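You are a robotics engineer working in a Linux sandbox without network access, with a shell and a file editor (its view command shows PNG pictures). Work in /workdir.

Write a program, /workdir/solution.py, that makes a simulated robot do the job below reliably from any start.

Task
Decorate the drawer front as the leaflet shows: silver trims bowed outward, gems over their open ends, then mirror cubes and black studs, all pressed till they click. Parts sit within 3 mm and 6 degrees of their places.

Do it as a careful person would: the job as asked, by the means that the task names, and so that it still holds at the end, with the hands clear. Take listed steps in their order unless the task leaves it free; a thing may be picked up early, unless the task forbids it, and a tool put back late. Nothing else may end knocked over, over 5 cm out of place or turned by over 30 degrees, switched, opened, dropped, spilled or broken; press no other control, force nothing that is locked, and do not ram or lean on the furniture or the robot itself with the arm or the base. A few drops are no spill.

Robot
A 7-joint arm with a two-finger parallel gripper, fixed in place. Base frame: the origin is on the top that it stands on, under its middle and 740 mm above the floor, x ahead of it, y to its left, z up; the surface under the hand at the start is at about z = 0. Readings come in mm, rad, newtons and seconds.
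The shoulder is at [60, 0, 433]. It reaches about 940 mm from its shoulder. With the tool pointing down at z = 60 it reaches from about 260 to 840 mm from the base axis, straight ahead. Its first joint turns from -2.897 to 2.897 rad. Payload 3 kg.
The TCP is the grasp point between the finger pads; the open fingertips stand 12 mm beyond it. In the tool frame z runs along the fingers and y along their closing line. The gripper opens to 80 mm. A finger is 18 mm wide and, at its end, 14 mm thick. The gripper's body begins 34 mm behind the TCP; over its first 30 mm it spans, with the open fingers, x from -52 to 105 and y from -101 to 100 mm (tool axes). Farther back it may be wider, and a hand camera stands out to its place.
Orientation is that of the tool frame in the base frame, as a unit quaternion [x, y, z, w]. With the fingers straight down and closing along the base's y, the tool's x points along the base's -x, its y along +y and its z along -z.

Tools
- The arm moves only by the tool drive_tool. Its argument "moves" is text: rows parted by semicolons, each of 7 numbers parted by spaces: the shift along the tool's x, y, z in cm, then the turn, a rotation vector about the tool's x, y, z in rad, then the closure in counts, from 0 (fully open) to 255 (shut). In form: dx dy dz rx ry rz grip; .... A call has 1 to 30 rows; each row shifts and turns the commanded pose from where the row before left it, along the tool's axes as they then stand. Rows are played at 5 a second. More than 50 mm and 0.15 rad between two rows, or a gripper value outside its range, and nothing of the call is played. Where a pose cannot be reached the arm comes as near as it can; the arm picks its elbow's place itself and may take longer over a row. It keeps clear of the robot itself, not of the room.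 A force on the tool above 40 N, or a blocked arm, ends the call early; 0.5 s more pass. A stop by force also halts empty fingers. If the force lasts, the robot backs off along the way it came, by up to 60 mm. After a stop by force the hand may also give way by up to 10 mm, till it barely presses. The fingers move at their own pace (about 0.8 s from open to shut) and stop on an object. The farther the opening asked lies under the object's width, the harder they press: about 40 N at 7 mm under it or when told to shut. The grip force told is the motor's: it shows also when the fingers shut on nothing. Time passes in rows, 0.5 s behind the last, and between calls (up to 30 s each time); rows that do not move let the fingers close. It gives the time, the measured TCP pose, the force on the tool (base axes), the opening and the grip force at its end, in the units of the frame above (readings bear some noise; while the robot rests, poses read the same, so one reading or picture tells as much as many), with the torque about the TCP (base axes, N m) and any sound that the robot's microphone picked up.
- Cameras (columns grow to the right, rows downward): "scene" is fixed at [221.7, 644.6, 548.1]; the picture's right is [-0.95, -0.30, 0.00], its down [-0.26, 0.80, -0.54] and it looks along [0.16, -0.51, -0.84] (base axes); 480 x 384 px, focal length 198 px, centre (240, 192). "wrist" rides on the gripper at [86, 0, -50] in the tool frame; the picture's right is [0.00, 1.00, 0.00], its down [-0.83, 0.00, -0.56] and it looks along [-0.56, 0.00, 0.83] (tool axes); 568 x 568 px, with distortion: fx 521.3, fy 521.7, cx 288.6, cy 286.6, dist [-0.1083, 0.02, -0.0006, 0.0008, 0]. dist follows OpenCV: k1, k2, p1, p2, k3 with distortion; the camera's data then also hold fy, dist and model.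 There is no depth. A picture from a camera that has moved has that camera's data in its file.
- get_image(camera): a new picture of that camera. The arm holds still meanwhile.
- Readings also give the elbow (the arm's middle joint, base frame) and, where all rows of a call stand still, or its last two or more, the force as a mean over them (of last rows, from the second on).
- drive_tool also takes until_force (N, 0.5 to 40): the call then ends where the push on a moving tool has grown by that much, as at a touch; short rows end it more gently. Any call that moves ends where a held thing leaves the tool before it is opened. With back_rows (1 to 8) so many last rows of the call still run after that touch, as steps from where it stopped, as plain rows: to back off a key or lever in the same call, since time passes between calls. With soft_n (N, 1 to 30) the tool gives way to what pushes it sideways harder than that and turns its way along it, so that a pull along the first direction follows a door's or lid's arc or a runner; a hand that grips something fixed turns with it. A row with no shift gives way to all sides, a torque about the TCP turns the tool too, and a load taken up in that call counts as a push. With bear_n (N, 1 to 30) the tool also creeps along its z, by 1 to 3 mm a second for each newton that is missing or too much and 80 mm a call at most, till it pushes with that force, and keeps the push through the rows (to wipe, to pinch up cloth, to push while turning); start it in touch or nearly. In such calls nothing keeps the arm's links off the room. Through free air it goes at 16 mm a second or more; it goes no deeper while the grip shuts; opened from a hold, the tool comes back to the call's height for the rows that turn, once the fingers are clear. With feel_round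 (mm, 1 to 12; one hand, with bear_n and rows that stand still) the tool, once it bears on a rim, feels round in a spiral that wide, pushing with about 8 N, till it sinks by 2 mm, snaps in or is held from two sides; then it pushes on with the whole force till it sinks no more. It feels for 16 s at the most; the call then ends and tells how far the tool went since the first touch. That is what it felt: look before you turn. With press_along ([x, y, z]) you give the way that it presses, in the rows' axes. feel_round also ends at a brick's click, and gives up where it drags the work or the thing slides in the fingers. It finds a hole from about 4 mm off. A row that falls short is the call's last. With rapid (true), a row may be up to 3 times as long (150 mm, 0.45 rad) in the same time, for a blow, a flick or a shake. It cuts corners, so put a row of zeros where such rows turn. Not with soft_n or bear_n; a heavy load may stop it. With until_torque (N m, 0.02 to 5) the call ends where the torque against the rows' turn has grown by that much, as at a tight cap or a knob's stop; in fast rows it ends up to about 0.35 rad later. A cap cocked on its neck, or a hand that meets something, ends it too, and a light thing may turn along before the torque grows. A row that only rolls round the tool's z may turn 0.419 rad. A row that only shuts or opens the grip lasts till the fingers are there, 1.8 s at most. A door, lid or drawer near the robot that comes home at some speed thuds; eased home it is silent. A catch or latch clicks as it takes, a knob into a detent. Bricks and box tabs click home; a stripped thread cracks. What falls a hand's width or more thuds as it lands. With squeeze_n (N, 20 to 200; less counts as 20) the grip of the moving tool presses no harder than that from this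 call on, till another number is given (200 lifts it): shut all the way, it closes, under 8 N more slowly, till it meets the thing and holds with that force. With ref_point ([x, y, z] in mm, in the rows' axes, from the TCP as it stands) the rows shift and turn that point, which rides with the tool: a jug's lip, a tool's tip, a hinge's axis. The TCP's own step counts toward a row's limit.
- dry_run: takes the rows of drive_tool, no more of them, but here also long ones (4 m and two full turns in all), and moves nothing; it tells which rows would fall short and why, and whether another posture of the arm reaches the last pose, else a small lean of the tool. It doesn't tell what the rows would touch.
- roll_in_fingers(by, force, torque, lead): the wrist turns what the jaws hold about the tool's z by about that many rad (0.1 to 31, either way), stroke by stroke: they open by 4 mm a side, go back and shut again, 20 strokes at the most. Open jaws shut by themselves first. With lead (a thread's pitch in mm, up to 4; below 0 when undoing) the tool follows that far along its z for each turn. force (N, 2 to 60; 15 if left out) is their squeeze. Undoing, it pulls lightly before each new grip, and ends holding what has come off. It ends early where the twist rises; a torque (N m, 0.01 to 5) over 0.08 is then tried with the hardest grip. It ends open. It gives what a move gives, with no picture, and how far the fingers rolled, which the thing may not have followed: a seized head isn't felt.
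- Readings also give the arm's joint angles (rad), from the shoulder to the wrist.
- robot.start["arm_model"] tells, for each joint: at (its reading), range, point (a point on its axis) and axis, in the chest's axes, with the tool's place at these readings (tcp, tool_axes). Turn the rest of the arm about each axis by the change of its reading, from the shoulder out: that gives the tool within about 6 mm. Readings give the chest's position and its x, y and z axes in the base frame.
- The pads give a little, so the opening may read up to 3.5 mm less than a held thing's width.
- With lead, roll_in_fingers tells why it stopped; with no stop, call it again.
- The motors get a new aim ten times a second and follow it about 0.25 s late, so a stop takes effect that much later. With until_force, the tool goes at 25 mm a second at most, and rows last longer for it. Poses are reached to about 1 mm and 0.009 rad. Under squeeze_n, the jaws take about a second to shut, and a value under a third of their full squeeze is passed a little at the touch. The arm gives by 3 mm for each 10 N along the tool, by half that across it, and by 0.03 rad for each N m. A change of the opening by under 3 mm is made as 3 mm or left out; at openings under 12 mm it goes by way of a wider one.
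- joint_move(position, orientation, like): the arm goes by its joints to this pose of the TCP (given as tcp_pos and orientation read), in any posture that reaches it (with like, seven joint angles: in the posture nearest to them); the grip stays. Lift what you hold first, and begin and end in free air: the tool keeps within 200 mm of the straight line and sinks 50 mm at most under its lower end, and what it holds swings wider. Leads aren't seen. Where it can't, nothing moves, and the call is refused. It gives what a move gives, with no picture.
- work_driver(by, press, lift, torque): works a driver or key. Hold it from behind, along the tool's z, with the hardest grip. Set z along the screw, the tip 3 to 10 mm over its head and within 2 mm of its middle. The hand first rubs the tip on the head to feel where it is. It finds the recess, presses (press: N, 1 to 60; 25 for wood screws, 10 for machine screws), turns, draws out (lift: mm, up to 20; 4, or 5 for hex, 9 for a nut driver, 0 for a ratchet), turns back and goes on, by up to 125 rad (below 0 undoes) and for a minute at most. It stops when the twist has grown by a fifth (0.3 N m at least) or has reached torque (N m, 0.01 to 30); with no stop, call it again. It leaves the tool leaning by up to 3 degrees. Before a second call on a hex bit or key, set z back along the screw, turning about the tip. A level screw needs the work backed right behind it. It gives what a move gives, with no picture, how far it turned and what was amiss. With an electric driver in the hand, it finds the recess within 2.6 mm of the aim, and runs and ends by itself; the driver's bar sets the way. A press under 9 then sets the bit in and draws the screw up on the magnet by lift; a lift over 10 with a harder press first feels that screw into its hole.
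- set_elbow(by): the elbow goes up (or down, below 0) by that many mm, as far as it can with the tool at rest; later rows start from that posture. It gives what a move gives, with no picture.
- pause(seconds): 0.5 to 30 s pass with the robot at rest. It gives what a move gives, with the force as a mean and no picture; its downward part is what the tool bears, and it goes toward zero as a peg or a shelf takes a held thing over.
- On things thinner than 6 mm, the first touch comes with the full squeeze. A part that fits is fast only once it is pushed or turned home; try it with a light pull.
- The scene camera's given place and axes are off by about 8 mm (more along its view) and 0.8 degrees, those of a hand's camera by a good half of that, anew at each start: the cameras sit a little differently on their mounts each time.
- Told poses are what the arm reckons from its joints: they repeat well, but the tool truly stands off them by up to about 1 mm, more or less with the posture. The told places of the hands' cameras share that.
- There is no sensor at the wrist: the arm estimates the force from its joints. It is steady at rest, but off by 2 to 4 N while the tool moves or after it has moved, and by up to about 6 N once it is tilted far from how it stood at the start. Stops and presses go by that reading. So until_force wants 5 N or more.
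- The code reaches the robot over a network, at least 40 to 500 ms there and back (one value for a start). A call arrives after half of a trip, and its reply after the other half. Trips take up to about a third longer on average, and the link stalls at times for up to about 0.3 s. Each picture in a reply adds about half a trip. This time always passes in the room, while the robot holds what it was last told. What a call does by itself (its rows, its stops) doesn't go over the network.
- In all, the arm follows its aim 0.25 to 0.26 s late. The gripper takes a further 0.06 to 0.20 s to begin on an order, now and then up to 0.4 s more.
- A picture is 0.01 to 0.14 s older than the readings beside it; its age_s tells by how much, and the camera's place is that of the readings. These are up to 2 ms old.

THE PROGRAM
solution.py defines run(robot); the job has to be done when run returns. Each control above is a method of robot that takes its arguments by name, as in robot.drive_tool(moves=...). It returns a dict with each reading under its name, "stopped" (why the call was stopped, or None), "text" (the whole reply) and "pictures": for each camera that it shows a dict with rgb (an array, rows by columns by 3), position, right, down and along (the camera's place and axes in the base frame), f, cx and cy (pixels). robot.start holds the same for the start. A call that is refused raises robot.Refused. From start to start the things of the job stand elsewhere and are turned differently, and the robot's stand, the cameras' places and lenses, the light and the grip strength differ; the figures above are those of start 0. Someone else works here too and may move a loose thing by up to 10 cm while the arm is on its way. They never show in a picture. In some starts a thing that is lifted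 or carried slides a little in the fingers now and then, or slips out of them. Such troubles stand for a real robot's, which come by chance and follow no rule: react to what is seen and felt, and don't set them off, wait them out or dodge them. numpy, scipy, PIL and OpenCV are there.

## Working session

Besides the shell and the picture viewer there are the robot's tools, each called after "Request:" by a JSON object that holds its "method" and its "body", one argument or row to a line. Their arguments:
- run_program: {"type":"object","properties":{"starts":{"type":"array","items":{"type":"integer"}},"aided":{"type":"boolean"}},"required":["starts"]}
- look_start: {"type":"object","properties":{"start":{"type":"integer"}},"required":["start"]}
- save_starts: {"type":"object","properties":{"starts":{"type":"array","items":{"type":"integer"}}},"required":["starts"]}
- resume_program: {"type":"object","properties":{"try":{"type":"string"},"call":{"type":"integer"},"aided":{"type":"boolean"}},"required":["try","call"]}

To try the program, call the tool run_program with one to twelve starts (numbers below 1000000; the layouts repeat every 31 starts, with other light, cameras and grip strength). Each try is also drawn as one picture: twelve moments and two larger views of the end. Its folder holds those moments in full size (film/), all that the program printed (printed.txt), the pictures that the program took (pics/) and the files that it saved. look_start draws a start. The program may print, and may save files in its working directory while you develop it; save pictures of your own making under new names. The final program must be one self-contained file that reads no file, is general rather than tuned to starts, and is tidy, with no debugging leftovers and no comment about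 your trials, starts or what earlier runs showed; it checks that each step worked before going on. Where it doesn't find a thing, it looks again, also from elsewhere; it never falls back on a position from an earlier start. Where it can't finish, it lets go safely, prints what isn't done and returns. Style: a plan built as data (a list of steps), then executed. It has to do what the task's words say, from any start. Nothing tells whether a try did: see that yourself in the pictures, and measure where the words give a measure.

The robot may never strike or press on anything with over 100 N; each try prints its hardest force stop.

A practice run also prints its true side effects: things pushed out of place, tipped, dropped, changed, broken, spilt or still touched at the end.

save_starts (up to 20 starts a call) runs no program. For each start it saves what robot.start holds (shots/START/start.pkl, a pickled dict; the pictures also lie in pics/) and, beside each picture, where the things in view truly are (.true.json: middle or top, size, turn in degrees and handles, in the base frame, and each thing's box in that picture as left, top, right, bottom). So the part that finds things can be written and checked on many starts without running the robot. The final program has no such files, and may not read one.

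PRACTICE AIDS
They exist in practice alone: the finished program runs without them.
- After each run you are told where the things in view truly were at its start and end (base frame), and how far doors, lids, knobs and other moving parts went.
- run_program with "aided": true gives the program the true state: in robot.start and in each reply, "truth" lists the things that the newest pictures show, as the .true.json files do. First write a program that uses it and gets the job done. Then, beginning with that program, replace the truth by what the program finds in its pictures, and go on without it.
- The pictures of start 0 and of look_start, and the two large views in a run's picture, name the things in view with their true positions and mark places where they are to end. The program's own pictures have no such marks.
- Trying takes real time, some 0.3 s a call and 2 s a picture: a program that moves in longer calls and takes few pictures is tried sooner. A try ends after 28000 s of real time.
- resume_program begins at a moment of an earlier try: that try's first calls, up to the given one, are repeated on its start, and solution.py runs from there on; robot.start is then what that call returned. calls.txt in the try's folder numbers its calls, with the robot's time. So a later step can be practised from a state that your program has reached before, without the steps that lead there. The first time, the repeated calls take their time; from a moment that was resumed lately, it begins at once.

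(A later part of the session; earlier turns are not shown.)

```bash
cd /workdir && cat src/50_parts.py src/60_plan.py
```

```text
# ---------------------------------------------------------------- seeing the loose parts

GLOSS = -0.65   # the lightest shade that the drawer's black stripes take


def edge_directions(image, floor):
    """Edges as a strength that levels off at 1, times the cosine and sine of twice their direction."""
    image = image.reshape(*image.shape[:2], -1)
    dy, dx = np.gradient(image, axis=(0, 1))
    strength = (dx * dx + dy * dy).sum(-1) + floor ** 2
    return np.float32(np.dstack([(dx * dx - dy * dy).sum(-1) / strength, 2 * (dx * dy).sum(-1) / strength]))


def cues(image, step):
    """How silvery, black, wooden and faceted the cells of an image are, and their edge directions."""
    logs = cv2.GaussianBlur(np.log(image + 8), (0, 0), 0.7)
    red, green, blue = np.moveaxis(logs, -1, 0)
    plain = np.clip(1.15 - (green - blue + 0.6 * np.maximum(green - red, 0)) / 0.26, 0, 1)
    around = cv2.medianBlur(np.clip(45 * (red + green) / 2, 0, 255).astype(np.uint8), int(25 / step) * 2 + 1) / 45
    black = np.clip((around - (red + green) / 2 - 0.15) / 0.45, 0, 1)
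    edges = edge_directions(np.stack([logs.mean(-1), 1.5 * (green - red), 1.5 * (green - blue)], -1), 0.075)
    strength, common = (cv2.GaussianBlur(layer, (0, 0), 2 / step) for layer in (np.linalg.norm(edges, axis=-1), edges))
    return {"silvery": plain * (1 - black), "black": black * (0.3 + 0.7 * plain), "frame": 0 * plain,
            "wooden": np.clip(np.minimum((red - blue - 0.2) / 0.3, 2 - 4 * (around - red)), 0, 1),
            "faceted": np.clip((strength - np.linalg.norm(common, axis=-1) - 0.08) / 0.2, 0, 1)}, edges


@dataclass(frozen=True, eq=False)
class Look:
    """How a part looks from above while it rests in a certain way."""

    kind: Kind
    rest: np.ndarray   # its pose on a level top
    level: float       # the height of its outline
    period: int        # the turn after which it looks the same
    cue: str
    least: float       # the score from which it counts as seen
    on_drawer: bool = False

    @functools.cache
    def pattern(self, yaw, step, eye=(0, 0, 1e6)):
        """Weights for its cue and the edges, which give 1 for a perfect match; the eye is in the frame of its place."""
        solids = [placed(pose(yaw=yaw) @ self.rest, solid) for solid in self.kind.solids]
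        if self.kind is CUBE or (self.kind is not STUD and self.rest[2, 2] == 1):   # upright sides only mirror
            solids = [solid[solid[:, 2] > self.level - 2] for solid in solids]
        half, fine = int(self.radius() / step) + int(9 / step), 4
        mask = np.zeros(((2 * half + 1) * fine,) * 2, np.float32)
        for solid in solids:
            corners = ((along_rays(np.array(eye), solid, self.level)[:, :2] / step + half + 0.5) * fine - 0.5) * 16
            cv2.fillConvexPoly(mask, cv2.convexHull(corners.round().astype(np.int32)), 1, shift=4)
        outside, inside = (cv2.distanceTransform(np.uint8(mask == value), cv2.DIST_L2, 5) * step / fine
                           for value in (0, 1))
        band = (outside > 0) & (outside < 4)
        if self.cue == "wooden":   # a face round a socket
            mask, band = mask * (inside < 8), inside > 8.5
        elif self.kind is CUBE:    # a bright frame round a mirror
            mask *= inside < 1.7
        mask, band = (cv2.resize(np.float32(layer), None, fx=1 / fine, fy=1 / fine, interpolation=cv2.INTER_AREA)
                      for layer in (mask, band))
        edges = edge_directions(cv2.GaussianBlur(mask, (0, 0), 0.6), 1.0)
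        weights = np.dstack([mask / mask.sum() - band / band.sum(), edges / np.linalg.norm(edges, axis=-1).sum()])
        return np.float32(weights if self.cue == "frame" else weights / 2)

    def radius(self):
        return np.linalg.norm(placed(self.rest, np.vstack(self.kind.solids))[:, :2], axis=1).max()


def lying(kind, tilt, roll):
    """The pose on a level top of a part that has fallen over toward its x."""
    return Part(kind, pose(pitch=tilt) @ pose(yaw=roll)).rest()


TUMBLED = [(GEM, lying(GEM, 84, -90), 16, 360, "silvery", 0.38),
           (GEM, lying(GEM, 71, 90), 19, 360, "silvery", 0.38),
           (GEM, lying(GEM, 180, -90), 18, 120, "silvery", 0.45),
           (STUD, lying(STUD, 90, 0), 10, 360, "black", 0.47),
           (CUBE, lying(CUBE, 180, 0), 24.5, 90, "wooden", 0.5)]
UPRIGHT_ON_BOARD = [(TRIM, pose(), 24, 360, "silvery", 0.42), (GEM, pose(), 25.5, 120, "silvery", 0.45),
                    (CUBE, pose(), 24.5, 90, "silvery", 0.48), (STUD, pose(), 10, 1, "black", 0.45)]
UPRIGHT_ON_DRAWER = [(TRIM, pose(), 24, 360, "faceted", 0.4), (GEM, pose(), 25.5, 120, "faceted", 0.45),
                     (CUBE, pose(), 24.5, 90, "frame", 0.47), (STUD, pose(), 10, 1, "black", 0.47)]
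BOARD_LOOKS = [Look(*entry) for entry in UPRIGHT_ON_BOARD + TUMBLED]
DRAWER_LOOKS = [Look(*entry, on_drawer=True) for entry in UPRIGHT_ON_DRAWER + TUMBLED]


@dataclass(eq=False)
class Sighting:
    score: float
    look: Look
    place: np.ndarray   # level, on the top that the part rests on

    def part(self):
        return Part(self.look.kind, self.place @ self.look.rest)


def support(drawer, point):
    """The height of the top under this point."""
    x, y, _ = local(drawer, point)
    return SEAT if within(x, y, DRAWER) else BOARD_TOP if within(x, y, BOARD) else 0.0


def along_rays(eye, points, height):
    """Where the lines from the eye through the points pass this height."""
    return eye + (points - eye) * (height - eye[2]) / (points[..., 2:] - eye[2])


def behind_plate(eye, points):
    crossings = (along_rays(eye, points, z) for z in ROBOT_PLATE[:2, 2])
    return np.logical_or(*(within(crossing[..., 0], crossing[..., 1], PLATE, 4) for crossing in crossings))


def overlap(a, b):
    """Whether two parts would stand in each other."""
    middles = [np.array([solid.mean(0)[:2] for solid in part.solids()]) for part in (a, b)]
    return np.linalg.norm(middles[0][:, None] - middles[1], axis=-1).min() < 17


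def distinct(sightings):
    """The sightings that do not overlap a better one."""
    kept = []
    for sighting in sightings:
        if not any(overlap(sighting.part(), other.part()) for other in kept):
            kept.append(sighting)
    return kept


def best_fit(field, pattern, start, stride, turn):
    """The score of a pattern on a larger field, and its best shift from the middle (cells) and turn, near the start."""
    size, margin = np.array(pattern.shape[1::-1]), (len(field) - len(pattern)) / 2

    def misfit(values):
        warp = cv2.getRotationMatrix2D(tuple((size - 1) / 2), -values[2], 1)
        warp[:, 2] += margin + values[:2]
        window = cv2.warpAffine(field, warp, size, flags=cv2.INTER_LINEAR | cv2.WARP_INVERSE_MAP)
        return -float((window * pattern).sum())

    simplex = np.r_[start, 0] + np.vstack([np.full(3, -0.5), np.eye(3)]) * (stride, stride, turn)
    fit = optimize.minimize(misfit, simplex[0], method="Nelder-Mead",
                            options={"initial_simplex": simplex, "xatol": 0.05, "fatol": 1e-4})
    return -fit.fun, fit.x[:2], fit.x[2]


class Finder:
    """Finds loose parts: on the board by their colours, on the drawer by how its top has changed."""

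    TOP = np.arange(-223, 224), np.arange(-78, 79)

    def __init__(self, world, pictures):
        self.world = world
        colours, shades = zip(*map(self.top, pictures))
        white = np.median([np.median(seen, 0) for seen in colours], 0)
        self.white = (white / white.mean()).astype(np.float32)
        self.bare = np.ma.median(np.ma.stack(shades), 0)

    def hidden(self, picture, solids):
        """The cells of the drawer's top that these solids hide in the picture."""
        mask = np.zeros((len(self.TOP[1]), len(self.TOP[0])), np.uint8)
        for solid in solids:
            cv2.fillConvexPoly(mask, cv2.convexHull(self.spots(picture, solid).round().astype(np.int32)), 1)
        return cv2.dilate(mask, np.ones((5, 5))) > 0

    def spots(self, picture, points):
        """The cells of the drawer's top that lie behind these points in the picture."""
        behind = local(self.world.drawer, along_rays(picture.eye(), points, SEAT))
        return behind[..., :2] - (self.TOP[0][0], self.TOP[1][0])

    def top(self, picture):
        """The drawer's top from above: its colours, and its shades relative to its white, masked where hidden."""
        frame = shifted(self.world.drawer, SEAT * UP)
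        image, shown = picture.from_above(frame, *self.TOP)
        shown &= ~behind_plate(picture.eye(), grid_points(frame, *self.TOP))
        shown &= ~self.hidden(picture, [placed(self.world.drawer, peg) for peg in WOODEN_PEGS + METAL_PINS])
        shades = np.log(image.mean(-1) + 30)
        return image[shown], np.ma.masked_array(shades - np.percentile(shades[shown] if shown.any() else 0, 70), ~shown)

    @functools.lru_cache(1)
    def changes(self, picture):
        """Layers on the drawer's top: how unlike the bare top it is, where fitted parts hide it, and ones."""
        shades = self.top(picture)[1]
        clear = ~self.hidden(picture, [solid for part in self.world.fitted for solid in part.solids()])
        darkest = ndimage.minimum_filter(self.bare.filled(9), 5)
        brightest = ndimage.maximum_filter(self.bare.filled(-9), 5)
        known, white = clear & ~shades.mask & ~self.bare.mask, darkest > GLOSS
        gain = np.where(known & white, (shades - self.bare).data, 0)
        shades = shades.data - (cv2.medianBlur(np.uint8(np.clip(128 + 100 * gain, 0, 255)), 61) / 100 - 1.28)
        excess = np.maximum(white * (darkest - shades), shades - np.maximum(brightest, GLOSS))
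        change = cv2.morphologyEx(np.clip((excess - 0.08) / 0.2, 0, 1) * known, cv2.MORPH_CLOSE, np.ones((5, 5)))
        around = ndimage.gaussian_filter(change * known, 4) / (ndimage.gaussian_filter(1.0 * known, 4) + 0.01)
        change = np.maximum(np.where(known, change, around), ndimage.binary_fill_holes(change > 0.5))
        return np.stack([change, ~clear, np.ones_like(change)], -1).astype(np.float32)

    def field(self, picture, frame, xs, ys, look):
        """The look's cue and the edges, on a grid in the frame's level plane."""
        image, shown = picture.from_above(frame, xs, ys)
        (layers, edges), cells = cues(image / self.white, xs[1] - xs[0]), grid_points(frame, xs, ys)
        weight = 1.0 * (shown & ~behind_plate(picture.eye(), cells))
        if look.on_drawer:
            spots = np.float32(self.spots(picture, cells))
            change, hidden, on_top = cv2.split(cv2.remap(self.changes(picture), spots, None, cv2.INTER_LINEAR))
            layers["silvery"] += change - on_top * layers["silvery"]
            layers["black"] *= change
            weight *= 1 - hidden
        return np.float32(np.dstack([layers[look.cue], edges]) * weight[..., None])

    def sight(self, picture, box, looks, floor=BOARD_TOP):
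        """What a picture shows that is like these looks, with its middle in this box of the drawer's frame."""
        drawer, step, found = self.world.drawer, 1.25, []
        for look in looks:
            half = len(look.pattern(0, step)) // 2
            level = look.level + (SEAT if look.on_drawer else min(floor, BOARD_TOP))
            xs, ys = (np.arange(low - half * step, high + half * step, step) for low, high in (box[:2], box[2:]))
            field = self.field(picture, shifted(drawer, level * UP), xs, ys, look)
            if not look.on_drawer:
                field[(ys[:, None] > 215) | within(xs, ys[:, None], DRAWER, 4)] = 0
            yaws = range(0, look.period, 4 if look.kind is TRIM else 10)
            scores = np.stack([cv2.matchTemplate(field, look.pattern(yaw, step), cv2.TM_CCORR) for yaw in yaws])
            best = scores.max(0)
            peaks = (best > look.least - 0.1 * look.on_drawer) & (best == ndimage.maximum_filter(best, 11))
            for row, column in np.argwhere(peaks):
                point = placed(drawer, (xs[column + half], ys[row + half], level))
                top = support(drawer, point)
                place = pose(*along_rays(picture.eye(), point, top + look.level)[:2], top,
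                             yaw_of(drawer) + yaws[scores[:, row, column].argmax()])
                if look.on_drawer == (top == SEAT):
                    found.append(Sighting(best[row, column], look, place))
        return sorted(found, key=lambda entry: -entry.score)

    def sharpen(self, picture, sighting):
        """The same sighting, fitted to a fraction of a millimetre."""
        step, look = 0.4, sighting.look
        pattern = look.pattern(0, step, tuple(local(sighting.place, picture.eye())))
        half = len(pattern) // 2
        span = np.arange(-half - 60, half + 61) * step
        field = self.field(picture, shifted(sighting.place, look.level * UP), span, span, look)
        score, shift, turn = best_fit(field, pattern, (0, 0), 1 / step, 0 if look.period == 1 else 60 / look.radius())
        return Sighting(score, look, sighting.place @ pose(*shift * step, 0, turn))

    def drawer_motion(self, pictures):
        """How the drawer has moved in its own frame, going by the stripes on its top; None if they do not show."""
        def stripes(shades):
            known = ndimage.binary_erosion(~shades.mask, iterations=3)
            return edge_directions(cv2.GaussianBlur(shades.filled(0), (0, 0), 1), 0.15) * known[..., None]

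        reach, fitted = 25, [solid for part in self.world.fitted for solid in part.solids()]
        shades = [np.ma.masked_where(self.hidden(picture, fitted), self.top(picture)[1]) for picture in pictures]
        field, pattern = np.pad(stripes(self.bare), ((reach,), (reach,), (0,))), stripes(np.ma.stack(shades).mean(0))
        pattern /= (pattern ** 2).sum() + 100
        score, shift, turn = best_fit(field, pattern, best_match(field, pattern)[1] - reach, 1, 0.5)
        return np.linalg.inv(pose(*shift, 0, turn)) if score > 0.4 else None

    def shows_socket(self, picture, part):
        """Whether the socket is where this pose has it: a cube's face is wooden there, a stud's has a dark hole."""
        span = np.arange(-8, 8.1, 0.25)
        logs = np.log(picture.from_above(part.pose, span, span)[0] / self.white + 8)
        if part.kind is CUBE:
            return np.percentile(logs[..., 0] - logs[..., 2], 30) > 0.45
        radius = np.hypot(span, span[:, None])
        hole, rim, face = (np.median(logs[abs(radius - at) < half]) for at, half in ((0, 2.2), (4.1, 0.5), (6, 1)))
        return rim - hole - abs(face - rim) > 0.3


def has_slid(before, after, part):
    """Whether the held part's edges show elsewhere in the second of two pictures from the hand."""
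    def edges(image):
        return edge_directions(cv2.GaussianBlur(np.log(image + 20), (0, 0), 1.2), 0.02)

    grey, reach = before.rgb.mean(-1), 30
    mask = np.zeros(grey.shape, np.float32)
    for solid in part.solids():
        cv2.fillConvexPoly(mask, cv2.convexHull(before.pixels(solid).round().astype(np.int32)), 1)
    mask = cv2.dilate(mask, np.ones((9, 1)))
    x, y, width, height = cv2.boundingRect(np.uint8(mask))
    field = np.pad(edges(after.rgb.mean(-1)), ((reach,), (reach,), (0,)))
    field, scores = field[y:y + height + 2 * reach, x:x + width + 2 * reach], []
    for turn in (0, 6, -6, 9, -9, 12, -12):
        warp = cv2.getRotationMatrix2D((x + width / 2, y + height / 2), turn, 1)
        image, weight = (cv2.warpAffine(layer, warp, grey.shape[::-1], borderMode=cv2.BORDER_REPLICATE)
                         for layer in (grey, mask))
        pattern = (edges(image) * weight[..., None])[y:y + height, x:x + width]
        scores.append(cv2.matchTemplate(field, pattern, cv2.TM_CCORR) / (pattern ** 2).sum())
    in_place = scores[0][reach - 4:reach + 5, reach - 4:reach + 5].max()
    scores[0][reach - 7:reach + 8, reach - 7:reach + 8] = 0
    return in_place < (1.35 if part.kind is GEM else 1.03) * np.max(scores)


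# ---------------------------------------------------------------- choosing grasps

LEANS = (0, 10, -10, 20, -20, 30, -26, 37, 43, 50, 60)
HOVER = 62.0


@dataclass(eq=False)
class Grasp:
    hand: np.ndarray
    width: float     # of the part, between the fingers
    opening: float   # of the fingers as they come down
    play: float      # how much higher the hand may take hold
    cost: float


@dataclass(eq=False)
class Transfer:
    part: Part
    grasp: Grasp
    target: np.ndarray   # the part's pose at the end


def tilt_of(frame):
    return np.degrees(np.arccos(np.clip(abs(frame[2, 2]), 0, 1)))


def grasps_of(world, part):
    """The ways to take a part with the fingers closing level."""
    relief, most = world.relief(), 4 if part.upright() else 8
    for point, yaw, width in part.kind.grasps:
        turned = part.pose @ pose(yaw=yaw + 90)
        if abs(turned[2, 0]) > 0.2:
            continue
        yaw = yaw_of(turned) - 90
        for lean, slide in itertools.product(LEANS, (0, 2.5, -2.5, 5, -5) if part.kind is not TRIM else (0,)):
            hand = hand_pose(placed(part.pose, point) + placed(pose(yaw=yaw), (slide, 0, 0)), yaw, lean)
            for spare in (16, 8):
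                rise = relief.shortfall(hand, width + spare)
                if rise <= most:
                    cost = 0.06 * np.hypot(*point[:2]) + 0.15 * abs(slide) + 0.03 * (16 - spare) + 0.05 * rise
                    cost += world.mistrust(hand)
                    yield Grasp(shifted(hand, rise * UP), width, width + spare, most - rise, cost)
                    break


def plan_transfer(world, part, targets, steepest, aside=(0, 0, 0)):
    """The easiest way to carry a part to one of the targets, (cost, pose), coming down so far aside of it; or None."""
    after, options, strains = world.changed(part).relief(), [], {}
    for grasp in grasps_of(world, part):
        grip = np.linalg.inv(part.pose) @ grasp.hand
        for extra, target in targets:
            end = target @ grip
            if end[2, 2] < -np.cos(np.radians(steepest)):
                options.append((grasp.cost + extra + (tilt_of(end) / 22) ** 2, grasp, end, target))

    def strain(frame, aside=(0, 0, 0)):
        key = (*np.round(frame[:3, 3] / 2.5), *np.round(frame[:3, :3], 2).flat)
        if key not in strains:
            strains[key] = world.strain(frame, shifted(frame, 25 * UP + aside), shifted(frame, HOVER * UP + aside))
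        return strains[key]

    best, least = None, np.inf
    for cost, grasp, end, target in sorted(options, key=lambda option: option[0]):
        if cost >= least:
            break
        if not np.isfinite(strain(grasp.hand)):
            continue
        rise = after.shortfall(shifted(end, -1.5 * UP), grasp.width + 7)
        level = abs(target[2, 2] - part.pose[2, 2]) < 0.05   # then the hand can hold it higher, else it drops that far
        if rise > (grasp.play + 1 if level else 4):
            continue
        cost += (0.05 if level else 0.8) * rise + strain(grasp.hand) + strain(end, aside) + world.mistrust(end)
        cost += 0.002 * abs((yaw_of(end) - yaw_of(grasp.hand) + 180) % 360 - 180)
        if cost < least:
            best, least = Transfer(part, replace(grasp, hand=shifted(grasp.hand, level * rise * UP)), target), cost
    return best


def plan_fitting(world, part, place, aside):
    """A way to bring a part straight to its place, or None."""
    if not part.upright():
        return None
    return plan_transfer(world, part, [(0, place @ pose(yaw=turn)) for turn in part.kind.turns], 44, aside)


def free_spots(world, part, count=8):
    """Spots on the board with room for the part and the fingers, easy to reach and near it: (cost, point)."""
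    spots = placed(world.drawer, lattice(np.arange(-390, 391, 15), np.arange(-75, 166, 15), [BOARD_TOP]))
    spots = spots[world.relief().gap(spots, 58 if part.kind is TRIM else 38) > -1]
    spots = spots[~within(spots[:, 0], spots[:, 1], PLATE, 115)]
    reach = np.linalg.norm(spots[:, :2] - SHOULDER[:2], axis=1)
    costs = np.linalg.norm(spots - part.pose[:3, 3], axis=1) / 400 + np.maximum(0, abs(reach - 480) - 130) / 80
    chosen = []
    for index in np.argsort(costs):
        if all(np.linalg.norm(spots[index] - spot) > 55 for _, spot in chosen):
            chosen.append((costs[index], spots[index]))
    return chosen[:count]


def next_rests(part):
    """Poses on a level top from which the part settles upright or, if it is upside down now, on its side."""
    if part.upright():
        return [pose()]
    if part.pose[2, 2] < -0.7:
        return [lying(part.kind, 102, turn - 90) for turn in part.kind.turns]
    heading = np.degrees(np.arctan2(part.pose[1, 2], part.pose[0, 2]))
    roll = yaw_of(pose(pitch=-np.degrees(np.arccos(part.pose[2, 2]))) @ pose(yaw=-heading) @ part.pose)
    return [lying(part.kind, 12, roll)]


def resting_places(world, part, rests):
    return [(cost, pose(*spot, yaw) @ rest)
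            for cost, spot in free_spots(world, part) for yaw in range(0, 360, 30) for rest in rests]


def plan_moving(world, part):
    """A way to put a part on a free spot of the board, turning it toward upright; or None."""
    return plan_transfer(world, part, resting_places(world, part, next_rests(part)), 66)


def plan_turning(world, part):
    """A way to lay a fallen part down elsewhere, so that it can be turned toward upright from there; or None."""
    for _, target in resting_places(world, part, [part.rest()]) if can_take(world, part) else ():
        moved, transfer = Part(part.kind, target), plan_transfer(world, part, [(0, target)], 44)
        if transfer and plan_moving(world.changed(part, moved), moved):
            return transfer
    return None


def can_take(world, part):
    return any(np.isfinite(world.strain(grasp.hand, shifted(grasp.hand, HOVER * UP)))
               for grasp in grasps_of(world, part))


def blockers(world, part):
    """The loose parts without which the hand could take this one."""
    near = [other for other in world.loose if other is not part and apart(other.pose, part.pose) < 130]
    return [other for other in near if can_take(world.changed(other), part)]


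def plan_push(world, part):
    """The hand's poses before and after a push with shut fingers that brings the part into the open, or None."""
    relief, others, points = world.relief(), world.changed(part).relief(), np.vstack(part.solids())
    floor, options = support(world.drawer, part.middle()), []
    for heading, length in itertools.product(range(0, 360, 15), (40, 65)):
        way = pose(yaw=heading)[:3, 0]
        moved = Part(part.kind, shifted(part.pose, length * way))
        if (others.gap(points + np.linspace(10, length, 8)[:, None, None] * way, 2).min() < -2
                or support(world.drawer, moved.middle() + 20 * way) != floor):
            continue
        for turn, lean, height in itertools.product((0, 90, 180, 270), LEANS[:5], (floor + 17, floor + 26)):
            over_part = hand_pose((*part.middle()[:2], height), heading + turn, lean)
            hands = (shifted(over_part, -back * way) for back in range(18, 80, 3))
            start = next((shifted(hand, -4 * way) for hand in hands if relief.shortfall(hand, SHUT) == 0), None)
            if start is not None:
                path = [shifted(start, along * way) for along in np.linspace(0, length + 6, 5)]
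                if relief.shortfall(start, SHUT) == 0 and all(others.shortfall(hand, SHUT) == 0 for hand in path):
                    cost = (apart(start, part.pose) + height) / 10 + length / 50 + abs(lean) / 20 + (turn % 180) / 200
                    options.append((cost, start, path[-1], moved))
    for _, start, end, moved in sorted(options, key=lambda option: option[0])[:60]:
        in_reach = np.isfinite(world.strain(start, shifted(start, HOVER * UP), end))
        if in_reach and can_take(world.changed(part, moved), moved):
            return start, end
    return None


def way_out(points):
    """The shortest level shift that brings these points out from under the robot's plate."""
    x, y, _ = points[within(points[:, 0], points[:, 1], PLATE, 10)].T
    if not len(x):
        return np.zeros(3)
    shifts = (PLATE[1] + 10 - x.min(), 0, 0), (0, PLATE[2] - 10 - y.max(), 0), (0, PLATE[3] + 10 - y.min(), 0)
    return min(np.array(shifts), key=np.linalg.norm)


def next_tap(place, kind, misses):
    """The offset from the place at which the pegs are most likely to be found, after these misses."""
    span = np.arange(-6, 6.1, 0.5)
    offsets = lattice(span, [0] if kind is TRIM else span, [0]) @ place[:3, :3].T
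    chance = np.exp(-np.linalg.norm(offsets, axis=1) / 1.1)
    for miss in misses:
        chance *= 1 - 0.97 * np.exp(-(np.linalg.norm((offsets - miss)[:, :2], axis=1) / 1.2) ** 4)
    return offsets[((np.linalg.norm(offsets[:, None] - offsets, axis=-1) < 1.1) @ chance).argmax()]
```

```bash
cd /workdir && cat src/70_job.py; cat dev/devlib.py; cat build.sh; cat dev/sum.sh
```

```text
# ---------------------------------------------------------------- the job

@dataclass(frozen=True, eq=False)
class Step:
    name: str
    kind: Kind
    place: np.ndarray           # in the drawer's frame
    aside: tuple = (0, 0, 0)    # how far it keeps off its neighbours until it is just over its peg


def side_name(place):
    x, y = place[:2, 3]
    return " ".join(word for word, used in (("far", y > 0), ("near", y < 0), ("right", x > 0), ("left", x < 0)) if used)


PLAN = ([Step(f"the {side_name(place)} trim", TRIM, place) for place in TRIM_PLACES]
        + [Step(f"the {side_name(place)} gem", GEM, place, (0, 5 * np.sign(place[1, 3]), 0)) for place in GEM_PLACES]
        + [Step(f"the {side_name(place)} cube", CUBE, place, 2.5 * np.sign(place[:3, 3]) * (1, 1, 0))
           for place in INNER_CUBE_PLACES + OUTER_CUBE_PLACES]
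        + [Step(f"the {side_name(place)} stud", STUD, place) for place in STUD_PLACES])
SEARCH_AREA = (-600, 600, -360, 195)
ATTEMPTS, TAPS, PUSH = 16, 14, 32


class Job:
    def __init__(self, robot):
        self.world = World()
        self.arm = Arm(robot, self.world)
        self.mount, self.finder = np.eye(4), None
        self.held, self.grip, self.grip_picture = None, None, None
        self.upset = set()   # the kinds of which a part may have tumbled, or landed on the drawer

    # ---- looking

    def picture(self):
        return Picture(self.arm.call("get_image", camera="wrist")["pictures"]["wrist"], self.mount)

    def view(self, point, distance, **choices):
        """A picture of a point from that far, or None if the camera cannot get there."""
        self.arm.open(OPEN)
        return self.picture() if self.arm.aim_camera(point, distance, **choices) else None

    def find_drawer(self):
        """Find the drawer and correct the hand camera's place; gives the pictures taken from high up."""
        pictures = [Picture(data) for data in self.arm.reply["pictures"].values()]
        for bearing in (45, 0, 90, -45, 135, -90, None):
            self.world.drawer = find_board(pictures)
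            if self.world.drawer is not None:
                overview = [self.view(placed(self.world.drawer, (x, 40, 10)), 390) for x in (-360, -120, 120, 360)]
                overview = [picture for picture in overview if picture]
                pictures += overview
                self.world.drawer = find_board(overview or pictures)
                if self.world.drawer is not None and self.measure_drawer():
                    for picture in overview:
                        picture.mount = self.mount
                    return overview
                self.world.drawer = None
            if bearing is not None:
                picture = self.view(placed(pose(*SHOULDER[:2], 0, bearing), (400, 0, 0)), 520)
                pictures += [picture] if picture else []
        raise DeadEnd("the drawer front was not found")

    def measure_drawer(self):
        """Look at the pegs from several sides and fit the drawer and the camera to them."""
        pictures = []
        for x in (170, 0, -170):
            point = placed(self.world.drawer, (x, 0, 30))
            pictures.append(self.view(point, 210))
            turned = yaw_of(self.arm.pose) + 180 + np.arange(90, 271, 20)
            pictures.append(self.view(point, 210, yaws=turned, leans=(5, 15, 25, 50)))
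        pictures = [picture for picture in pictures if picture]
        fit = calibrate(pictures, self.world.drawer) if len(pictures) >= 4 else None
        if fit:
            self.world.drawer, self.mount = fit
            for picture in pictures:
                picture.mount = self.mount
            self.finder = Finder(self.world, pictures)
        return fit is not None

    def follow_drawer(self):
        """Look whether the drawer has been shifted; if so, all that is known of it moves along."""
        world = self.world
        pictures = list(filter(None, (self.view(placed(world.drawer, (x, 0, 30)), 230) for x in (130, -130))))
        motion = self.finder.drawer_motion(pictures) if pictures else None
        if motion is not None and max(apart(step.place, motion @ step.place) for step in PLAN) > 2.5:
            motion = world.drawer @ motion @ np.linalg.inv(world.drawer)
            world.drawer = motion @ world.drawer
            for part in world.fitted + world.loose:
                part.pose = motion @ part.pose

    def shows_whole(self, picture, part):
        points = np.vstack(part.solids())
        steep = picture.eye() - points.mean(0)
        return picture.shows(picture.pixels(points)).all() and steep[2] > 0.8 * np.linalg.norm(steep)

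    def floor(self, part):
        return support(self.world.drawer, part.middle())

    def study(self, picture, box=SEARCH_AREA, floor=BOARD_TOP):
        """Bring the list of loose parts around the drawer up to date with a picture; gives its sightings in the box."""
        drawer = self.world.drawer
        xs, ys = np.arange(box[0], box[1] + 1, 5), np.arange(box[2], box[3] + 1, 5)
        rows, columns = np.nonzero(picture.from_above(shifted(drawer, 30 * UP), xs, ys)[1])
        if not len(rows):
            return []
        box = (xs[columns.min()], xs[columns.max()] + 1, ys[rows.min()], ys[rows.max()] + 1)
        sightings = self.finder.sight(picture, box, BOARD_LOOKS, floor)
        loose = [part for part in self.world.loose if self.floor(part) == SEAT
                 or not (within(*local(drawer, part.middle())[:2], box, -6) and self.shows_whole(picture, part))]
        for part in (sighting.part() for sighting in distinct(sightings)):
            rivals = [other for other in loose if overlap(part, other)]
            piece_of_trim = part.kind is not TRIM and any(other.kind is TRIM for other in rivals)
            if not rivals or (self.shows_whole(picture, part) and not piece_of_trim):
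                loose = [other for other in loose if other not in rivals] + [part]
        self.world.loose = loose
        return sightings

    def missing(self):
        """The kinds of which fewer parts are known than the plan needs."""
        needed, known = ([thing.kind for thing in things] for things in (PLAN, self.world.loose + self.world.fitted))
        return {kind for kind in needed if known.count(kind) < needed.count(kind)}

    def search(self, around, pictures=(), distance=380):
        """Look over the table, outward from a point, until no part is missing."""
        xs, ys = np.arange(*SEARCH_AREA[:2], 5), np.arange(*SEARCH_AREA[2:], 5)
        cells = grid_points(shifted(self.world.drawer, BOARD_TOP * UP), xs, ys)
        unseen = Relief([ROBOT_PLATE]).gap(cells, 25) > 0
        nearness = 1 / (1 + (np.linalg.norm(cells - around, axis=-1) / 200) ** 2)
        nearness[~within(xs, ys[:, None], BOARD, 80)] *= 0.3
        pictures, checked = list(pictures), []
        while pictures or (self.missing() and unseen.sum() > 20):
            if pictures:
                picture = pictures.pop()
            else:
                spot = (ndimage.gaussian_filter(unseen * nearness, 14) * unseen).argmax()
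                point = cells.reshape(-1, 3)[spot]
                unseen &= np.linalg.norm(cells - point, axis=-1) > 60
                picture = self.view(point, distance)
            if picture:
                self.study(picture)
                self.search_drawer(picture, checked)
                shown = picture.from_above(shifted(self.world.drawer, 30 * UP), xs, ys)[1]
                unseen &= ~ndimage.binary_erosion(shown, iterations=7, border_value=1)

    def search_drawer(self, picture, checked):
        """Look closely at the unchecked spots on the drawer that a picture shows to be most like a lost part."""
        looks = [look for look in DRAWER_LOOKS if look.kind in self.missing() & self.upset]
        parts = [sighting.part() for sighting in distinct(self.finder.sight(picture, DRAWER, looks))]
        parts = [part for part in parts if not any(overlap(part, other) for other in self.world.loose + checked)]
        for part in parts[:3]:
            if part.kind in self.missing():
                checked.append(part)
                self.inspect(part)

    def inspect(self, part):
        """Look at a part from close above. Gives it with its exact pose, or None if it is not there."""
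        for _ in range(2):
            middle = part.middle()
            picture = self.view(middle, 190)
            self.world.loose = [other for other in self.world.loose if other is not part]
            if picture is None:
                return None
            x, y, _ = local(self.world.drawer, middle)
            box = (x - 75, x + 75, y - 75, y + 75)
            sightings = (self.study(picture, box, self.floor(part))
                         + self.finder.sight(picture, box, [look for look in DRAWER_LOOKS if look.kind in self.upset]))
            near = {entry.look: entry for entry in reversed(sightings)
                    if entry.look.kind is part.kind and np.linalg.norm((entry.part().middle() - middle)[:2]) < 45}
            near = [self.finder.sharpen(picture, entry) for entry in near.values()]
            near = [entry for entry in near if entry.score > entry.look.least or not entry.look.on_drawer]
            if not near:
                return None
            part = max(near, key=lambda entry: entry.score).part()
            if any(overlap(part, other) and other.kind is not part.kind for other in self.world.loose):
                return None
            self.world.loose = [other for other in self.world.loose if not overlap(part, other)] + [part]
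            if np.linalg.norm((part.middle() - middle)[:2]) < 20:
                break
        return part

    def find_socket(self, part):
        """Look for the socket of a cube or stud that seems upright, and correct its pose if it shows."""
        middle = part.middle()
        for turn, tilt in [(0, 180)] + [(turn, 90) for turn in part.kind.turns if part.kind is CUBE]:
            guess = Part(part.kind, part.pose @ pose(yaw=turn) @ lying(part.kind, tilt, 0))
            from_the_side = {"yaws": yaw_of(part.pose) + turn + np.arange(-40, 41, 20), "leans": (0, -10, 8)}
            picture = self.view(middle, 190, **from_the_side) if tilt == 90 else self.picture()
            if picture and self.finder.shows_socket(picture, guess):
                part.pose = guess.pose
                return

    # ---- taking and setting down

    def pick(self, transfer):
        """Take a part and lift it."""
        arm, part, grasp = self.arm, transfer.part, transfer.grasp.hand
        arm.open(transfer.grasp.opening)
        arm.travel(shifted(grasp, HOVER * UP), onward=grasp)
        if not (arm.go(shifted(grasp, 30 * UP), step=16) and arm.go(grasp, step=3, until_force=9)):
            self.world.failures.append(grasp)
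            arm.go(shifted(arm.pose, HOVER * UP), step=16)
            raise Trouble(f"the fingers touched something on the way down to the {part.kind.name}")
        arm.settle()
        arm.open(SHUT)
        if abs(arm.width - transfer.grasp.width + 1) > 3.5:
            self.world.failures.append(grasp)
            arm.open(transfer.grasp.opening)
            arm.go(shifted(grasp, HOVER * UP), step=16)
            raise Trouble(f"the fingers did not close on the {part.kind.name} as expected")
        self.held, self.grip = part, np.linalg.inv(arm.pose) @ part.pose
        self.grip[1, 3] = (np.linalg.inv(grasp) @ part.pose)[1, 3]   # the fingers have centred it
        self.world.loose.remove(part)
        arm.load, arm.load_width = placed(self.grip, np.vstack(part.kind.solids)), arm.width
        self.grip_picture = self.picture()
        out = way_out(np.vstack(part.solids()))
        if out.any():
            arm.go(shifted(grasp, 18 * UP + out), step=8)
        arm.go(shifted(grasp, HOVER * UP + out), step=16)

    def hand_for(self, target):
        """The hand's pose that puts the held part at the target."""
        return target @ np.linalg.inv(self.grip)

    def let_go(self, rise=HOVER):
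        """Open the fingers a little and lift them off; gives the part as it was left."""
        arm, part = self.arm, Part(self.held.kind, self.arm.pose @ self.grip)
        self.held, arm.load = None, NO_LOAD
        arm.open(arm.load_width + 7.5)
        arm.go(shifted(arm.aim, rise * UP), step=12)
        return part

    def set_down(self, target):
        """Put the held part down on the board."""
        arm, end = self.arm, self.hand_for(target)
        arm.travel(shifted(end, HOVER * UP), onward=end)
        if arm.go(shifted(end, 22 * UP), step=14) and arm.go(shifted(end, 6 * UP), step=2, until_force=6):
            arm.go(shifted(end, -8 * UP), step=1, until_force=6)
        self.world.loose.append(self.let_go())

    def push(self, part, start, end):
        """Slide a part along the table with the shut fingers."""
        arm = self.arm
        arm.open(SHUT)
        arm.travel(shifted(start, HOVER * UP), onward=start)
        if arm.go(shifted(start, 30 * UP), step=16) and arm.go(start, step=3, until_force=9):
            arm.go(end, step=3, until_force=12)
            part.pose = shifted(part.pose, 0.85 * (arm.pose - start)[:3, 3])
            arm.go(shifted(arm.pose, 0.1 * (start - end)[:3, 3]), step=3)
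        arm.go(shifted(arm.aim, HOVER * UP), step=12)

    def free(self, part):
        """Make a part easier to take: stand it elsewhere, take a neighbour out of the way, or push it."""
        transfer = plan_moving(self.world, part) or plan_turning(self.world, part)
        for other in [] if transfer else blockers(self.world, part):
            other = self.inspect(other) if plan_moving(self.world, other) else None
            transfer = other and plan_moving(self.world, other)
            if transfer:
                break
        if transfer:
            self.pick(transfer)
            self.set_down(transfer.target)
            return
        push = plan_push(self.world, part)
        if push is None:
            raise Trouble(f"the hand finds no way to take the {part.kind.name}")
        self.push(part, *push)

    # ---- fitting

    def press(self, most, free, lowest):
        """Push down in short steps, giving way sideways, till a click, that force or the lowest height."""
        arm, clicks = self.arm, self.arm.clicks
        for _ in range(20):
            push = arm.force - free
            if arm.clicks > clicks or push[2] > most - 2 or arm.pose[2, 3] < lowest:
                break
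            move = (*np.clip(0.1 * push[:2], -0.8, 0.8), -np.clip((most - push[2]) / 5, 0.8, 2))
            arm.go(shifted(arm.aim, move), step=0.7, still=2)
        return arm.clicks > clicks

    def ease_off(self, free):
        """Take the push off without lifting."""
        arm = self.arm
        arm.go(shifted(arm.aim, max(0.0, arm.force[2] - free[2] - 3) / 3.6 * UP), step=3)

    def find_pegs(self, home, aside):
        """Tap around the place until the held part sinks over its pegs. Gives the force read in free air."""
        arm, rim, misses = self.arm, home[2, 3] + PEG_TOP - SEAT, []
        arm.go(shifted(home, 36 * UP + aside), step=9)
        if not arm.go(shifted(home, 15 * UP + aside), step=1.5, until_force=7):
            rim = arm.pose[2, 3]
            if rim > home[2, 3] + 21:
                raise Trouble("something is in the way")
            arm.go(shifted(arm.aim, 3 * UP), step=1.5)
        offset = np.zeros(3)
        for _ in range(TAPS):
            above = shifted(home, offset + (rim + 3 - home[2, 3]) * UP)
            arm.go(above, step=1, until_force=9)
            arm.settle()
            picture = self.picture()
            if has_slid(self.grip_picture, picture, self.held):
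                raise Trouble(f"the {self.held.kind.name} has slid in the fingers")
            free = arm.force
            arm.go(shifted(arm.aim, -18 * UP), step=0.8, until_force=6)
            for most in (9, 18):
                if arm.pose[2, 3] > rim - 9 and (most == 9 or arm.pose[2, 3] < rim - 1.5):
                    self.press(most, free, rim - 9)
            if arm.pose[2, 3] < rim - 7:
                return free
            misses.append(arm.pose[:3, 3] - home[:3, 3])
            offset = next_tap(home @ self.grip, self.held.kind, misses)
            arm.go(shifted(arm.aim, (rim + 3 - arm.aim[2, 3]) * UP), step=2)
        raise Trouble("the pegs were not found")

    def insert(self, target, aside):
        """Lower the held part over its pegs, press it home and make sure that it sits."""
        arm, home, clicks = self.arm, self.hand_for(target), self.arm.clicks
        self.world.failures.append(home)   # until the hand has shown that it gets there
        arm.travel(shifted(home, 50 * UP + aside), onward=home)
        if not (arm.reaches(home) and arm.reaches(shifted(home, 25 * UP + aside))):
            raise Trouble("the arm cannot get down to the place with this grasp")
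        self.world.failures.pop()
        free = self.find_pegs(home, aside)
        if arm.clicks == clicks:
            self.press(PUSH, free, home[2, 3] - 6)
        self.ease_off(free)
        part = self.let_go()
        part.pose = target
        if arm.clicks == clicks:
            proud = self.press_on_top(part)
            if arm.clicks == clicks and not (part.kind is TRIM and abs(proud) < 2):
                self.world.loose.append(part)
                raise Trouble(f"the {part.kind.name} did not click home")
        self.world.fitted.append(part)

    def press_on_top(self, part):
        """Press a part that sits on its pegs with the shut fingertips. Gives how proud of its seat it stays."""
        arm = self.arm
        top = arm.aim.copy()
        top[:3, 3] = placed(part.pose, (0, 0, part.kind.height))
        top[2, 3] += top[2, 3] - placed(top, finger_points(SHUT))[:, 2].min()
        arm.open(SHUT)
        arm.go(shifted(top, 20 * UP), step=12)
        free = arm.force
        arm.go(shifted(top, -4 * UP), step=1, until_force=6)
        self.press(PUSH + 2 if arm.pose[2, 3] < top[2, 3] + 8 else 12, free, top[2, 3] - 3)
        proud = arm.pose[2, 3] - top[2, 3]
        self.ease_off(free)
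        arm.go(shifted(top, 45 * UP), step=12)
        return proud

    def choose(self, kind, place, aside):
        """The loose part of this kind that is best taken for this place."""
        for distance in (380, 300):
            if not any(part.kind is kind for part in self.world.loose):
                self.upset.add(kind)
                self.search(place[:3, 3], distance=distance)
        parts = [part for part in self.world.loose if part.kind is kind]
        parts.sort(key=lambda part: apart(part.pose, place))
        if not parts:
            raise DeadEnd(f"no loose {kind.name} was found")
        in_the_way = (part for part in parts if self.floor(part) == SEAT)
        ready = (part for part in parts if plan_fitting(self.world, part, place, aside))
        return next(itertools.chain(in_the_way, ready, parts))

    def attempt(self, step):
        """One go at a step: fit a part, or bring one to where it can be taken better. Whether it is done."""
        place, aside = self.world.drawer @ step.place, self.world.drawer[:3, :3] @ step.aside
        known = self.choose(step.kind, place, aside)
        part = self.inspect(known)
        if part is None:
            self.search(known.middle())
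            return False
        if self.floor(part) < BOARD_TOP:
            self.upset.add(part.kind)
        in_doubt = part.upright() and (part.kind is STUD or (part.kind is CUBE and CUBE in self.upset))
        if in_doubt and (part.kind is STUD or self.floor(part) == BOARD_TOP):   # elsewhere the mirrors may show wood
            self.find_socket(part)
            in_doubt = False
        transfer = None if in_doubt else plan_fitting(self.world, part, place, aside)
        if transfer:
            self.pick(transfer)
            self.insert(transfer.target, aside)
            return True
        self.free(part)
        return False

    def recover(self):
        """Get the hand clear and empty again, and look for a part that has slipped out."""
        arm = self.arm
        if arm.pose[2, 3] < 80:
            arm.go(shifted(arm.pose, (105 - arm.pose[2, 3]) * UP), step=10)
        if len(arm.load):
            self.put_back()
        elif self.held:
            self.held = None
            self.search(arm.pose[:3, 3], distance=320)
        self.follow_drawer()

    def put_back(self):
        """Put the held part on a free spot of the board, resting as it did before."""
        places = resting_places(self.world, Part(self.held.kind, self.arm.pose @ self.grip), [self.held.rest()])[:48]
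        self.set_down(min(places, key=lambda entry: entry[0] + self.world.strain(self.hand_for(entry[1])))[1])

    def carry_out(self, step):
        """Try a step till it is done."""
        troubled = False
        for _ in range(ATTEMPTS):
            try:
                if troubled:
                    self.recover()
                troubled = False
                if self.attempt(step):
                    return
            except Trouble as trouble:
                print(f"{step.name}: {trouble}")
                troubled = True
                self.upset.add(step.kind)
        raise DeadEnd(f"{step.name} could not be fitted")

    def withdraw(self):
        """Set down what is still held and lift the open hand clear of the work."""
        arm = self.arm
        with contextlib.suppress(Trouble):
            if len(arm.load):
                self.recover()
        with contextlib.suppress(Trouble):
            if len(arm.load):
                arm.go(shifted(arm.aim, -arm.aim[2, 3] * UP), step=2, until_force=6)
                self.let_go()
        arm.go(shifted(arm.aim, max(0, 110 - arm.aim[2, 3]) * UP), step=12)
        arm.open(OPEN)
        arm.back_out()
        if self.world.drawer is not None:
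            with contextlib.suppress(Trouble):
                arm.aim_camera(self.world.drawer[:3, 3], 480)


def run(robot):
    job, done = Job(robot), 0
    try:
        job.search(np.zeros(3), job.find_drawer())
        for step in PLAN:
            job.carry_out(step)
            done += 1
        print("All parts are fitted.")
    except (Trouble, DeadEnd, robot.Refused) as reason:
        print(f"Stopped: {reason}. Not done: {', '.join(step.name for step in PLAN[done:])}.")
    job.withdraw()

import pickle, time
np.set_printoptions(precision=2,suppress=True,linewidth=170)
KINDS={'bowed trim':TRIM,'gem plug':GEM,'mirror cube':CUBE,'black gem stud':STUD}
def truth_drawer(tr):
    for t in tr:
        if t['name']=='drawer front': return pose(*t['centre'][:2],0,t['yaw'])
def truth_part(t):
    k=KINDS[t['name']]; off={TRIM:(7.6,0),GEM:(0,2.9)}.get(k,(0,0))
    return Part(k,pose(*t['centre'][:2],t['foot_top_z'][0],t['yaw'])@pose(*off))
def merge_truth(known,tr):
    for t in tr:
        if t['name'] in KINDS and not any(u['name']==t['name'] and np.hypot(*(np.array(u['centre'])-t['centre'])[:2])<8 for u in known): known.append(t)
def brief(tag,r):
    extra=[l for l in r['text'].split('\n') if not l.split(':')[0] in ('t','tcp_pos','orientation','ft_force','torque','grip_width','grasp_force','joint angles','elbow','chest position','chest axes',"joints allow a turn about the tool's z of",'truth')]
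    print(tag,"#%d"%SPY.get("n",0),"t",r["t"],r['tcp_pos'],'F',r['ft_force'],'T',r['torque'],'w',r['grip_width'],r["grasp_force"],[e[:16] for e in extra if not e.startswith("mean") and not e.startswith("stops so")])
import builtins
_log=None
def print(*a,**k):
    global _log
    if _log is None: _log=open('log.txt','w')
    builtins.print(*a,**k,file=_log,flush=True)
note=print
SPY={'things':[]}
def spy_on(job):
    SPY['job']=job
    arm=job.arm; call=arm.call; SPY['n']=0; SPY['things']=list(arm.reply.get('truth') or [])
    SPY['aided']='truth' in arm.reply
    def spy(c,**a):
        w=arm.width; q=arm.joints
        SPY['n']+=1
        try: r=call(c,**a)
        except Trouble:
            print('DROP call',SPY['n'],c,arm.reply['t'],arm.reply['tcp_pos'],arm.width); raise
        except Exception as e:
            SPY['n']-=1; print('REFUSED',e,q,np.round(a.get('like',0),2)); raise
        if c=='joint_move': print('JM',SPY['n'],r['t'],q.tolist(),np.round(a['like'],3).tolist(),arm.joints.tolist())
        for l in r['text'].splitlines():
            if l.startswith('heard') and 'snap' not in l: print('SOUND call',SPY['n'],c,l)
        if r.get('stopped') and 'as much as was asked' not in r['stopped']: print('STOP call',SPY['n'],c,r['stopped'])
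        if job.held is not None and abs(arm.width-w)>0.6 and arm.opening==SHUT: print('WIDTH call',SPY['n'],c,w,'->',arm.width,arm.reply['tcp_pos'])
        for t in r.get('truth') or []:
            if t['name'] in ('leaflet','drawer front','green project board'):
                old=SPY.get(t['name'])
                if old is None or np.abs(np.array(old['centre'])-t['centre']).max()>1.5 or abs(old['yaw']-t['yaw'])>1.5:
                    if old: print('MOVED call',SPY['n'],c,t['name'],old['centre'],old['yaw'],'->',t['centre'],t['yaw'])
                    SPY[t['name']]=t
        if r.get('truth'): SPY['now']=r['truth']
        return r
    arm.call=spy
def spy_cmp(part):
    c=[t for t in SPY.get('now',[]) if KINDS.get(t['name']) is part.kind]
    if not c: return 'unseen'
    t=min(c,key=lambda t:np.linalg.norm(np.array(t['centre'])-part.middle()))
    q=truth_part(t); per={TRIM:360,GEM:120,CUBE:90,STUD:1e-6}[part.kind]
    return 'd',q.pose[:3,3]-part.pose[:3,3],'dyaw %.1f'%((t['yaw']-yaw_of(part.pose)+per/2)%per-per/2),'tilt',t['tilt']
def spy_dump(job):
    w=job.world
    pickle.dump(dict(D=w.drawer,mount=job.mount,white=job.finder.white,q=job.arm.joints,loose=[(p.kind.name,p.pose) for p in w.loose],fitted=[(p.kind.name,p.pose) for p in w.fitted],truth=SPY.get('now')),open('world_%03d.pkl'%SPY['n'],'wb'))
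def spy_all(job):
    print('ALL',[(KINDS[t['name']].name,local(job.world.drawer,t['centre']).round().tolist(),t['tilt']) for t in SPY.get('now',[]) if t['name'] in KINDS and not any(np.linalg.norm((p.middle()-t['centre'])[:2])<10 for p in job.world.fitted)])
def spy_end(job):
    print('END',job.arm.reply['t'],'calls',SPY['n'],'fitted',len(job.world.fitted))
    if not SPY['aided'] or job.world.drawer is None: return
    known=[]; Dt=None
    for x in (-140,140):
        try: job.view(placed(job.world.drawer,(x,10,30)),330)
        except Trouble: pass
        merge_truth(known,SPY['now']); Dt=truth_drawer(SPY['now']) if truth_drawer(SPY['now']) is not None else Dt
    if abs((yaw_of(Dt)-yaw_of(job.world.drawer)+180)%360-180)>90: Dt=Dt@pose(yaw=180)
    out=[]
    for st in PLAN:
        pl=Dt@st.place; c=[t for t in known if KINDS[t['name']] is st.kind]
        if not c: out.append('?'); continue
        t=min(c,key=lambda t:apart(truth_part(t).pose,pl)); q=truth_part(t); per={TRIM:360,GEM:120,CUBE:90,STUD:1e-6}[st.kind]
        out.append((apart(q.pose,pl),abs((t['yaw']-yaw_of(pl)+per/2)%per-per/2),abs(t['foot_top_z'][0]-26),t['tilt']))
    a=np.array([o for o in out if o!='?'])
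    print('CHECK',len(a),'worst off %.1f yaw %.0f z %.0f tilt %.0f'%tuple(a.max(0)),'yaws',''.join('%d'%min(9,round(v)) for v in a[:,1]))

def wrap(owner,name,before=None,after=None):
    old=getattr(owner,name) if owner else globals()[name]
    def new(*a,**k):
        if before: before(*a,**k)
        r=old(*a,**k)
        if after: after(r,*a,**k)
        return r
    if owner: setattr(owner,name,new)
    else: globals()[name]=new
def _where(j,p): return p and (p.kind.name,local(j.world.drawer,p.middle()).round(1).tolist(),'tilt %.0f'%np.degrees(np.arccos(np.clip(p.pose[2,2],-1,1))))
wrap(Job,'__init__',after=lambda r,j,robot: spy_on(j))
wrap(Job,'carry_out',lambda j,s:(print('STEP',s.name,j.arm.reply['t']),s is PLAN[0] and spy_dump(j)))
wrap(Job,'recover',lambda j:spy_dump(j),lambda r,j:spy_all(j))
wrap(Job,'inspect',after=lambda r,j,p:print('inspect #%d'%SPY['n'],_where(j,p),'->',_where(j,r),*(spy_cmp(r) if r and SPY['aided'] else [])))
wrap(Job,'search',after=lambda r,j,*a,**k:print('search #%d'%SPY['n'],[_where(j,p) for p in j.world.loose]))
wrap(Job,'pick',lambda j,t:print('pick',t.part.kind.name,t.grasp.hand[:3,3],'yaw %.0f'%(yaw_of(t.grasp.hand)+180),'z',t.grasp.hand[:3,2],'open',t.grasp.opening),lambda r,j,t:brief('lifted',j.arm.reply))
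wrap(Job,'set_down',lambda j,t:print('set down',t[:3,3],t[:3,2]))
wrap(Job,'push',lambda j,p,a,b:print('push',p.kind.name,a[:3,3],b[:3,3]),lambda r,j,*a:brief('pushed',j.arm.reply))
wrap(Job,'press',after=lambda r,j,*a:brief('  press %s'%r,j.arm.reply))
wrap(Job,'press_on_top',after=lambda r,j,p:print('proud %.1f'%r))
wrap(Job,'find_socket',after=lambda r,j,p:print('socket',_where(j,p)))
wrap(Job,'withdraw',after=lambda r,j:spy_end(j))
wrap(Finder,'drawer_motion',after=lambda r,f,p:print('drawer motion',r is not None and (r[:2,3],round(yaw_of(r),2))))
wrap(Finder,'sharpen',after=lambda r,f,p,s:print('  look',(BOARD_LOOKS+DRAWER_LOOKS).index(r.look),'%.2f'%r.score))
wrap(None,'next_tap',lambda p,k,m:print('miss',m[-1]))
wrap(None,'has_slid',after=lambda r,*a:print('slid',r,'#%d'%SPY['n'],*(spy_cmp(Part(SPY['job'].held.kind,SPY['job'].arm.pose@SPY['job'].grip)) if SPY['aided'] else [])))
#!/bin/bash
cd /workdir; cat src/*.py dev/devlib.py $1 > solution.py; python -c "import solution"
#!/bin/bash
for d in "$@"; do echo "== $d"; grep -E "^(the |Stopped|All|DROP|STOP|SOUND|MOVED|REFUSED|END|CHECK)" $d/log.txt | sed -E 's/^REFUSED.*/REFUSED/; s/\(the readings.*//' | cut -c1-${W:-120} | uniq -c | sed -E 's/^ *1 //; s/^ *//'; grep -v "^$" $d/printed.txt | tail -3 | cut -c1-200; done
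```

```bash
cd /workdir && cat dev/slides2.py dev/pic.py dev/lib.py dev/ed.py; ls runs | tail -30
```

```text
import re,glob,os
def slide_cases(pats=('036_*','037_*')):
    out=[]
    for d in sorted(sum((glob.glob('/workdir/runs/'+p) for p in pats),[])):
        run=os.path.basename(d)
        allc=[l.split() for l in open(f'{d}/calls.txt') if l[0].isdigit()]
        log=open(d+'/log.txt').read().splitlines()
        img=[(int(c[0]),float(c[1])) for c in allc if 'get_image' in c]
        first=True
        for l in log:
            if l.startswith('pick'): kind=l.split()[1]
            m=re.match(r'lifted #(\d+) t ([\d.]+)',l)
            if m:
                t=float(m[2]); before=[c for c,tt in img if tt<t][-1]; after=[c for c,tt in img if tt>t]; k=0
            m=re.match(r'slid (\w+) #(\d+) d \[(.*)\] dyaw (\S+) tilt (\d+)',l)
            if m:
                out.append(dict(run=run,kind=kind,before=before,after=after[k],said=m[1]=='True',d=np.array(m[3].split(),float),dyaw=float(m[4]),tilt=int(m[5]),k=k)); k+=1
    return out
import os,cv2,numpy as np
def pic_path(run,call):
    calls=[int(l.split()[0]) for l in open(f'/workdir/runs/{run}/calls.txt') if 'get_image' in l]
    files=sorted((f for f in os.listdir(f'/workdir/runs/{run}/pics') if f.endswith('wrist.png')),key=lambda f:int(f.split('_')[0]))
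    return f'/workdir/runs/{run}/pics/'+files[len(files)-len(calls)+calls.index(call)]
import json,pickle,glob
def world_of(run,call=10**6):
    f=[f for f in sorted(glob.glob(f'/workdir/runs/{run}/world_*.pkl'),key=lambda f:int(f.split('_')[-1][:-4]))]
    f=[g for g in f if int(g.split('_')[-1][:-4])<=call] or f[:1]
    o=pickle.load(open(f[-1],'rb')); w=World(); w.drawer=o['D']; KN={k.name:k for k in (TRIM,GEM,CUBE,STUD)}
    w.loose=[Part(KN[k],p) for k,p in o['loose']]; w.fitted=[Part(KN[k],p) for k,p in o['fitted']]
    F=Finder.__new__(Finder); F.world=w; F.white=o['white']; return w,F,o
def picture_of(path,mount):
    d=json.load(open(path[:-3]+'json')); d['rgb']=cv2.imread(path)[...,::-1]; return Picture(d,mount)
import glob,sys
sys.path.insert(0,'/workdir/dev')
_src=''.join(open(f).read() for f in sorted(glob.glob('/workdir/src/*.py')))
open('/tmp/_all.py','w').write(_src)
exec(compile(_src,'/tmp/_all.py','exec'))
exec(open('/workdir/dev/devlib.py').read().split('import builtins')[0])
import data
def sub(p,old,new,count=1):
    s=open(p).read(); assert old in s,(p,old[:60]); open(p,'w').write(s.replace(old,new,count))
def between(p,a,b,new):
    s=open(p).read(); i=s.index(a); j=s.index(b,i) if b else len(s); open(p,'w').write(s[:i]+new+s[j:])
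H,K,A,V,S,P,J,D=['/workdir/'+x for x in 'src/10_head.py src/20_kin.py src/30_arm.py src/40_vision.py src/50_parts.py src/60_plan.py src/70_job.py dev/devlib.py'.split()]
034_start23
034_start24
034_start25
034_start27
035_start19
035_start22
035_start27
035_start28
035_start29
035_start30
036_start32
036_start35
036_start39
036_start44
036_start45
036_start46
036_start51
036_start56
037_start31
037_start33
037_start34
037_start36
037_start37
037_start38
037_start40
037_start41
037_start42
037_start43
037_start47
037_start48
```

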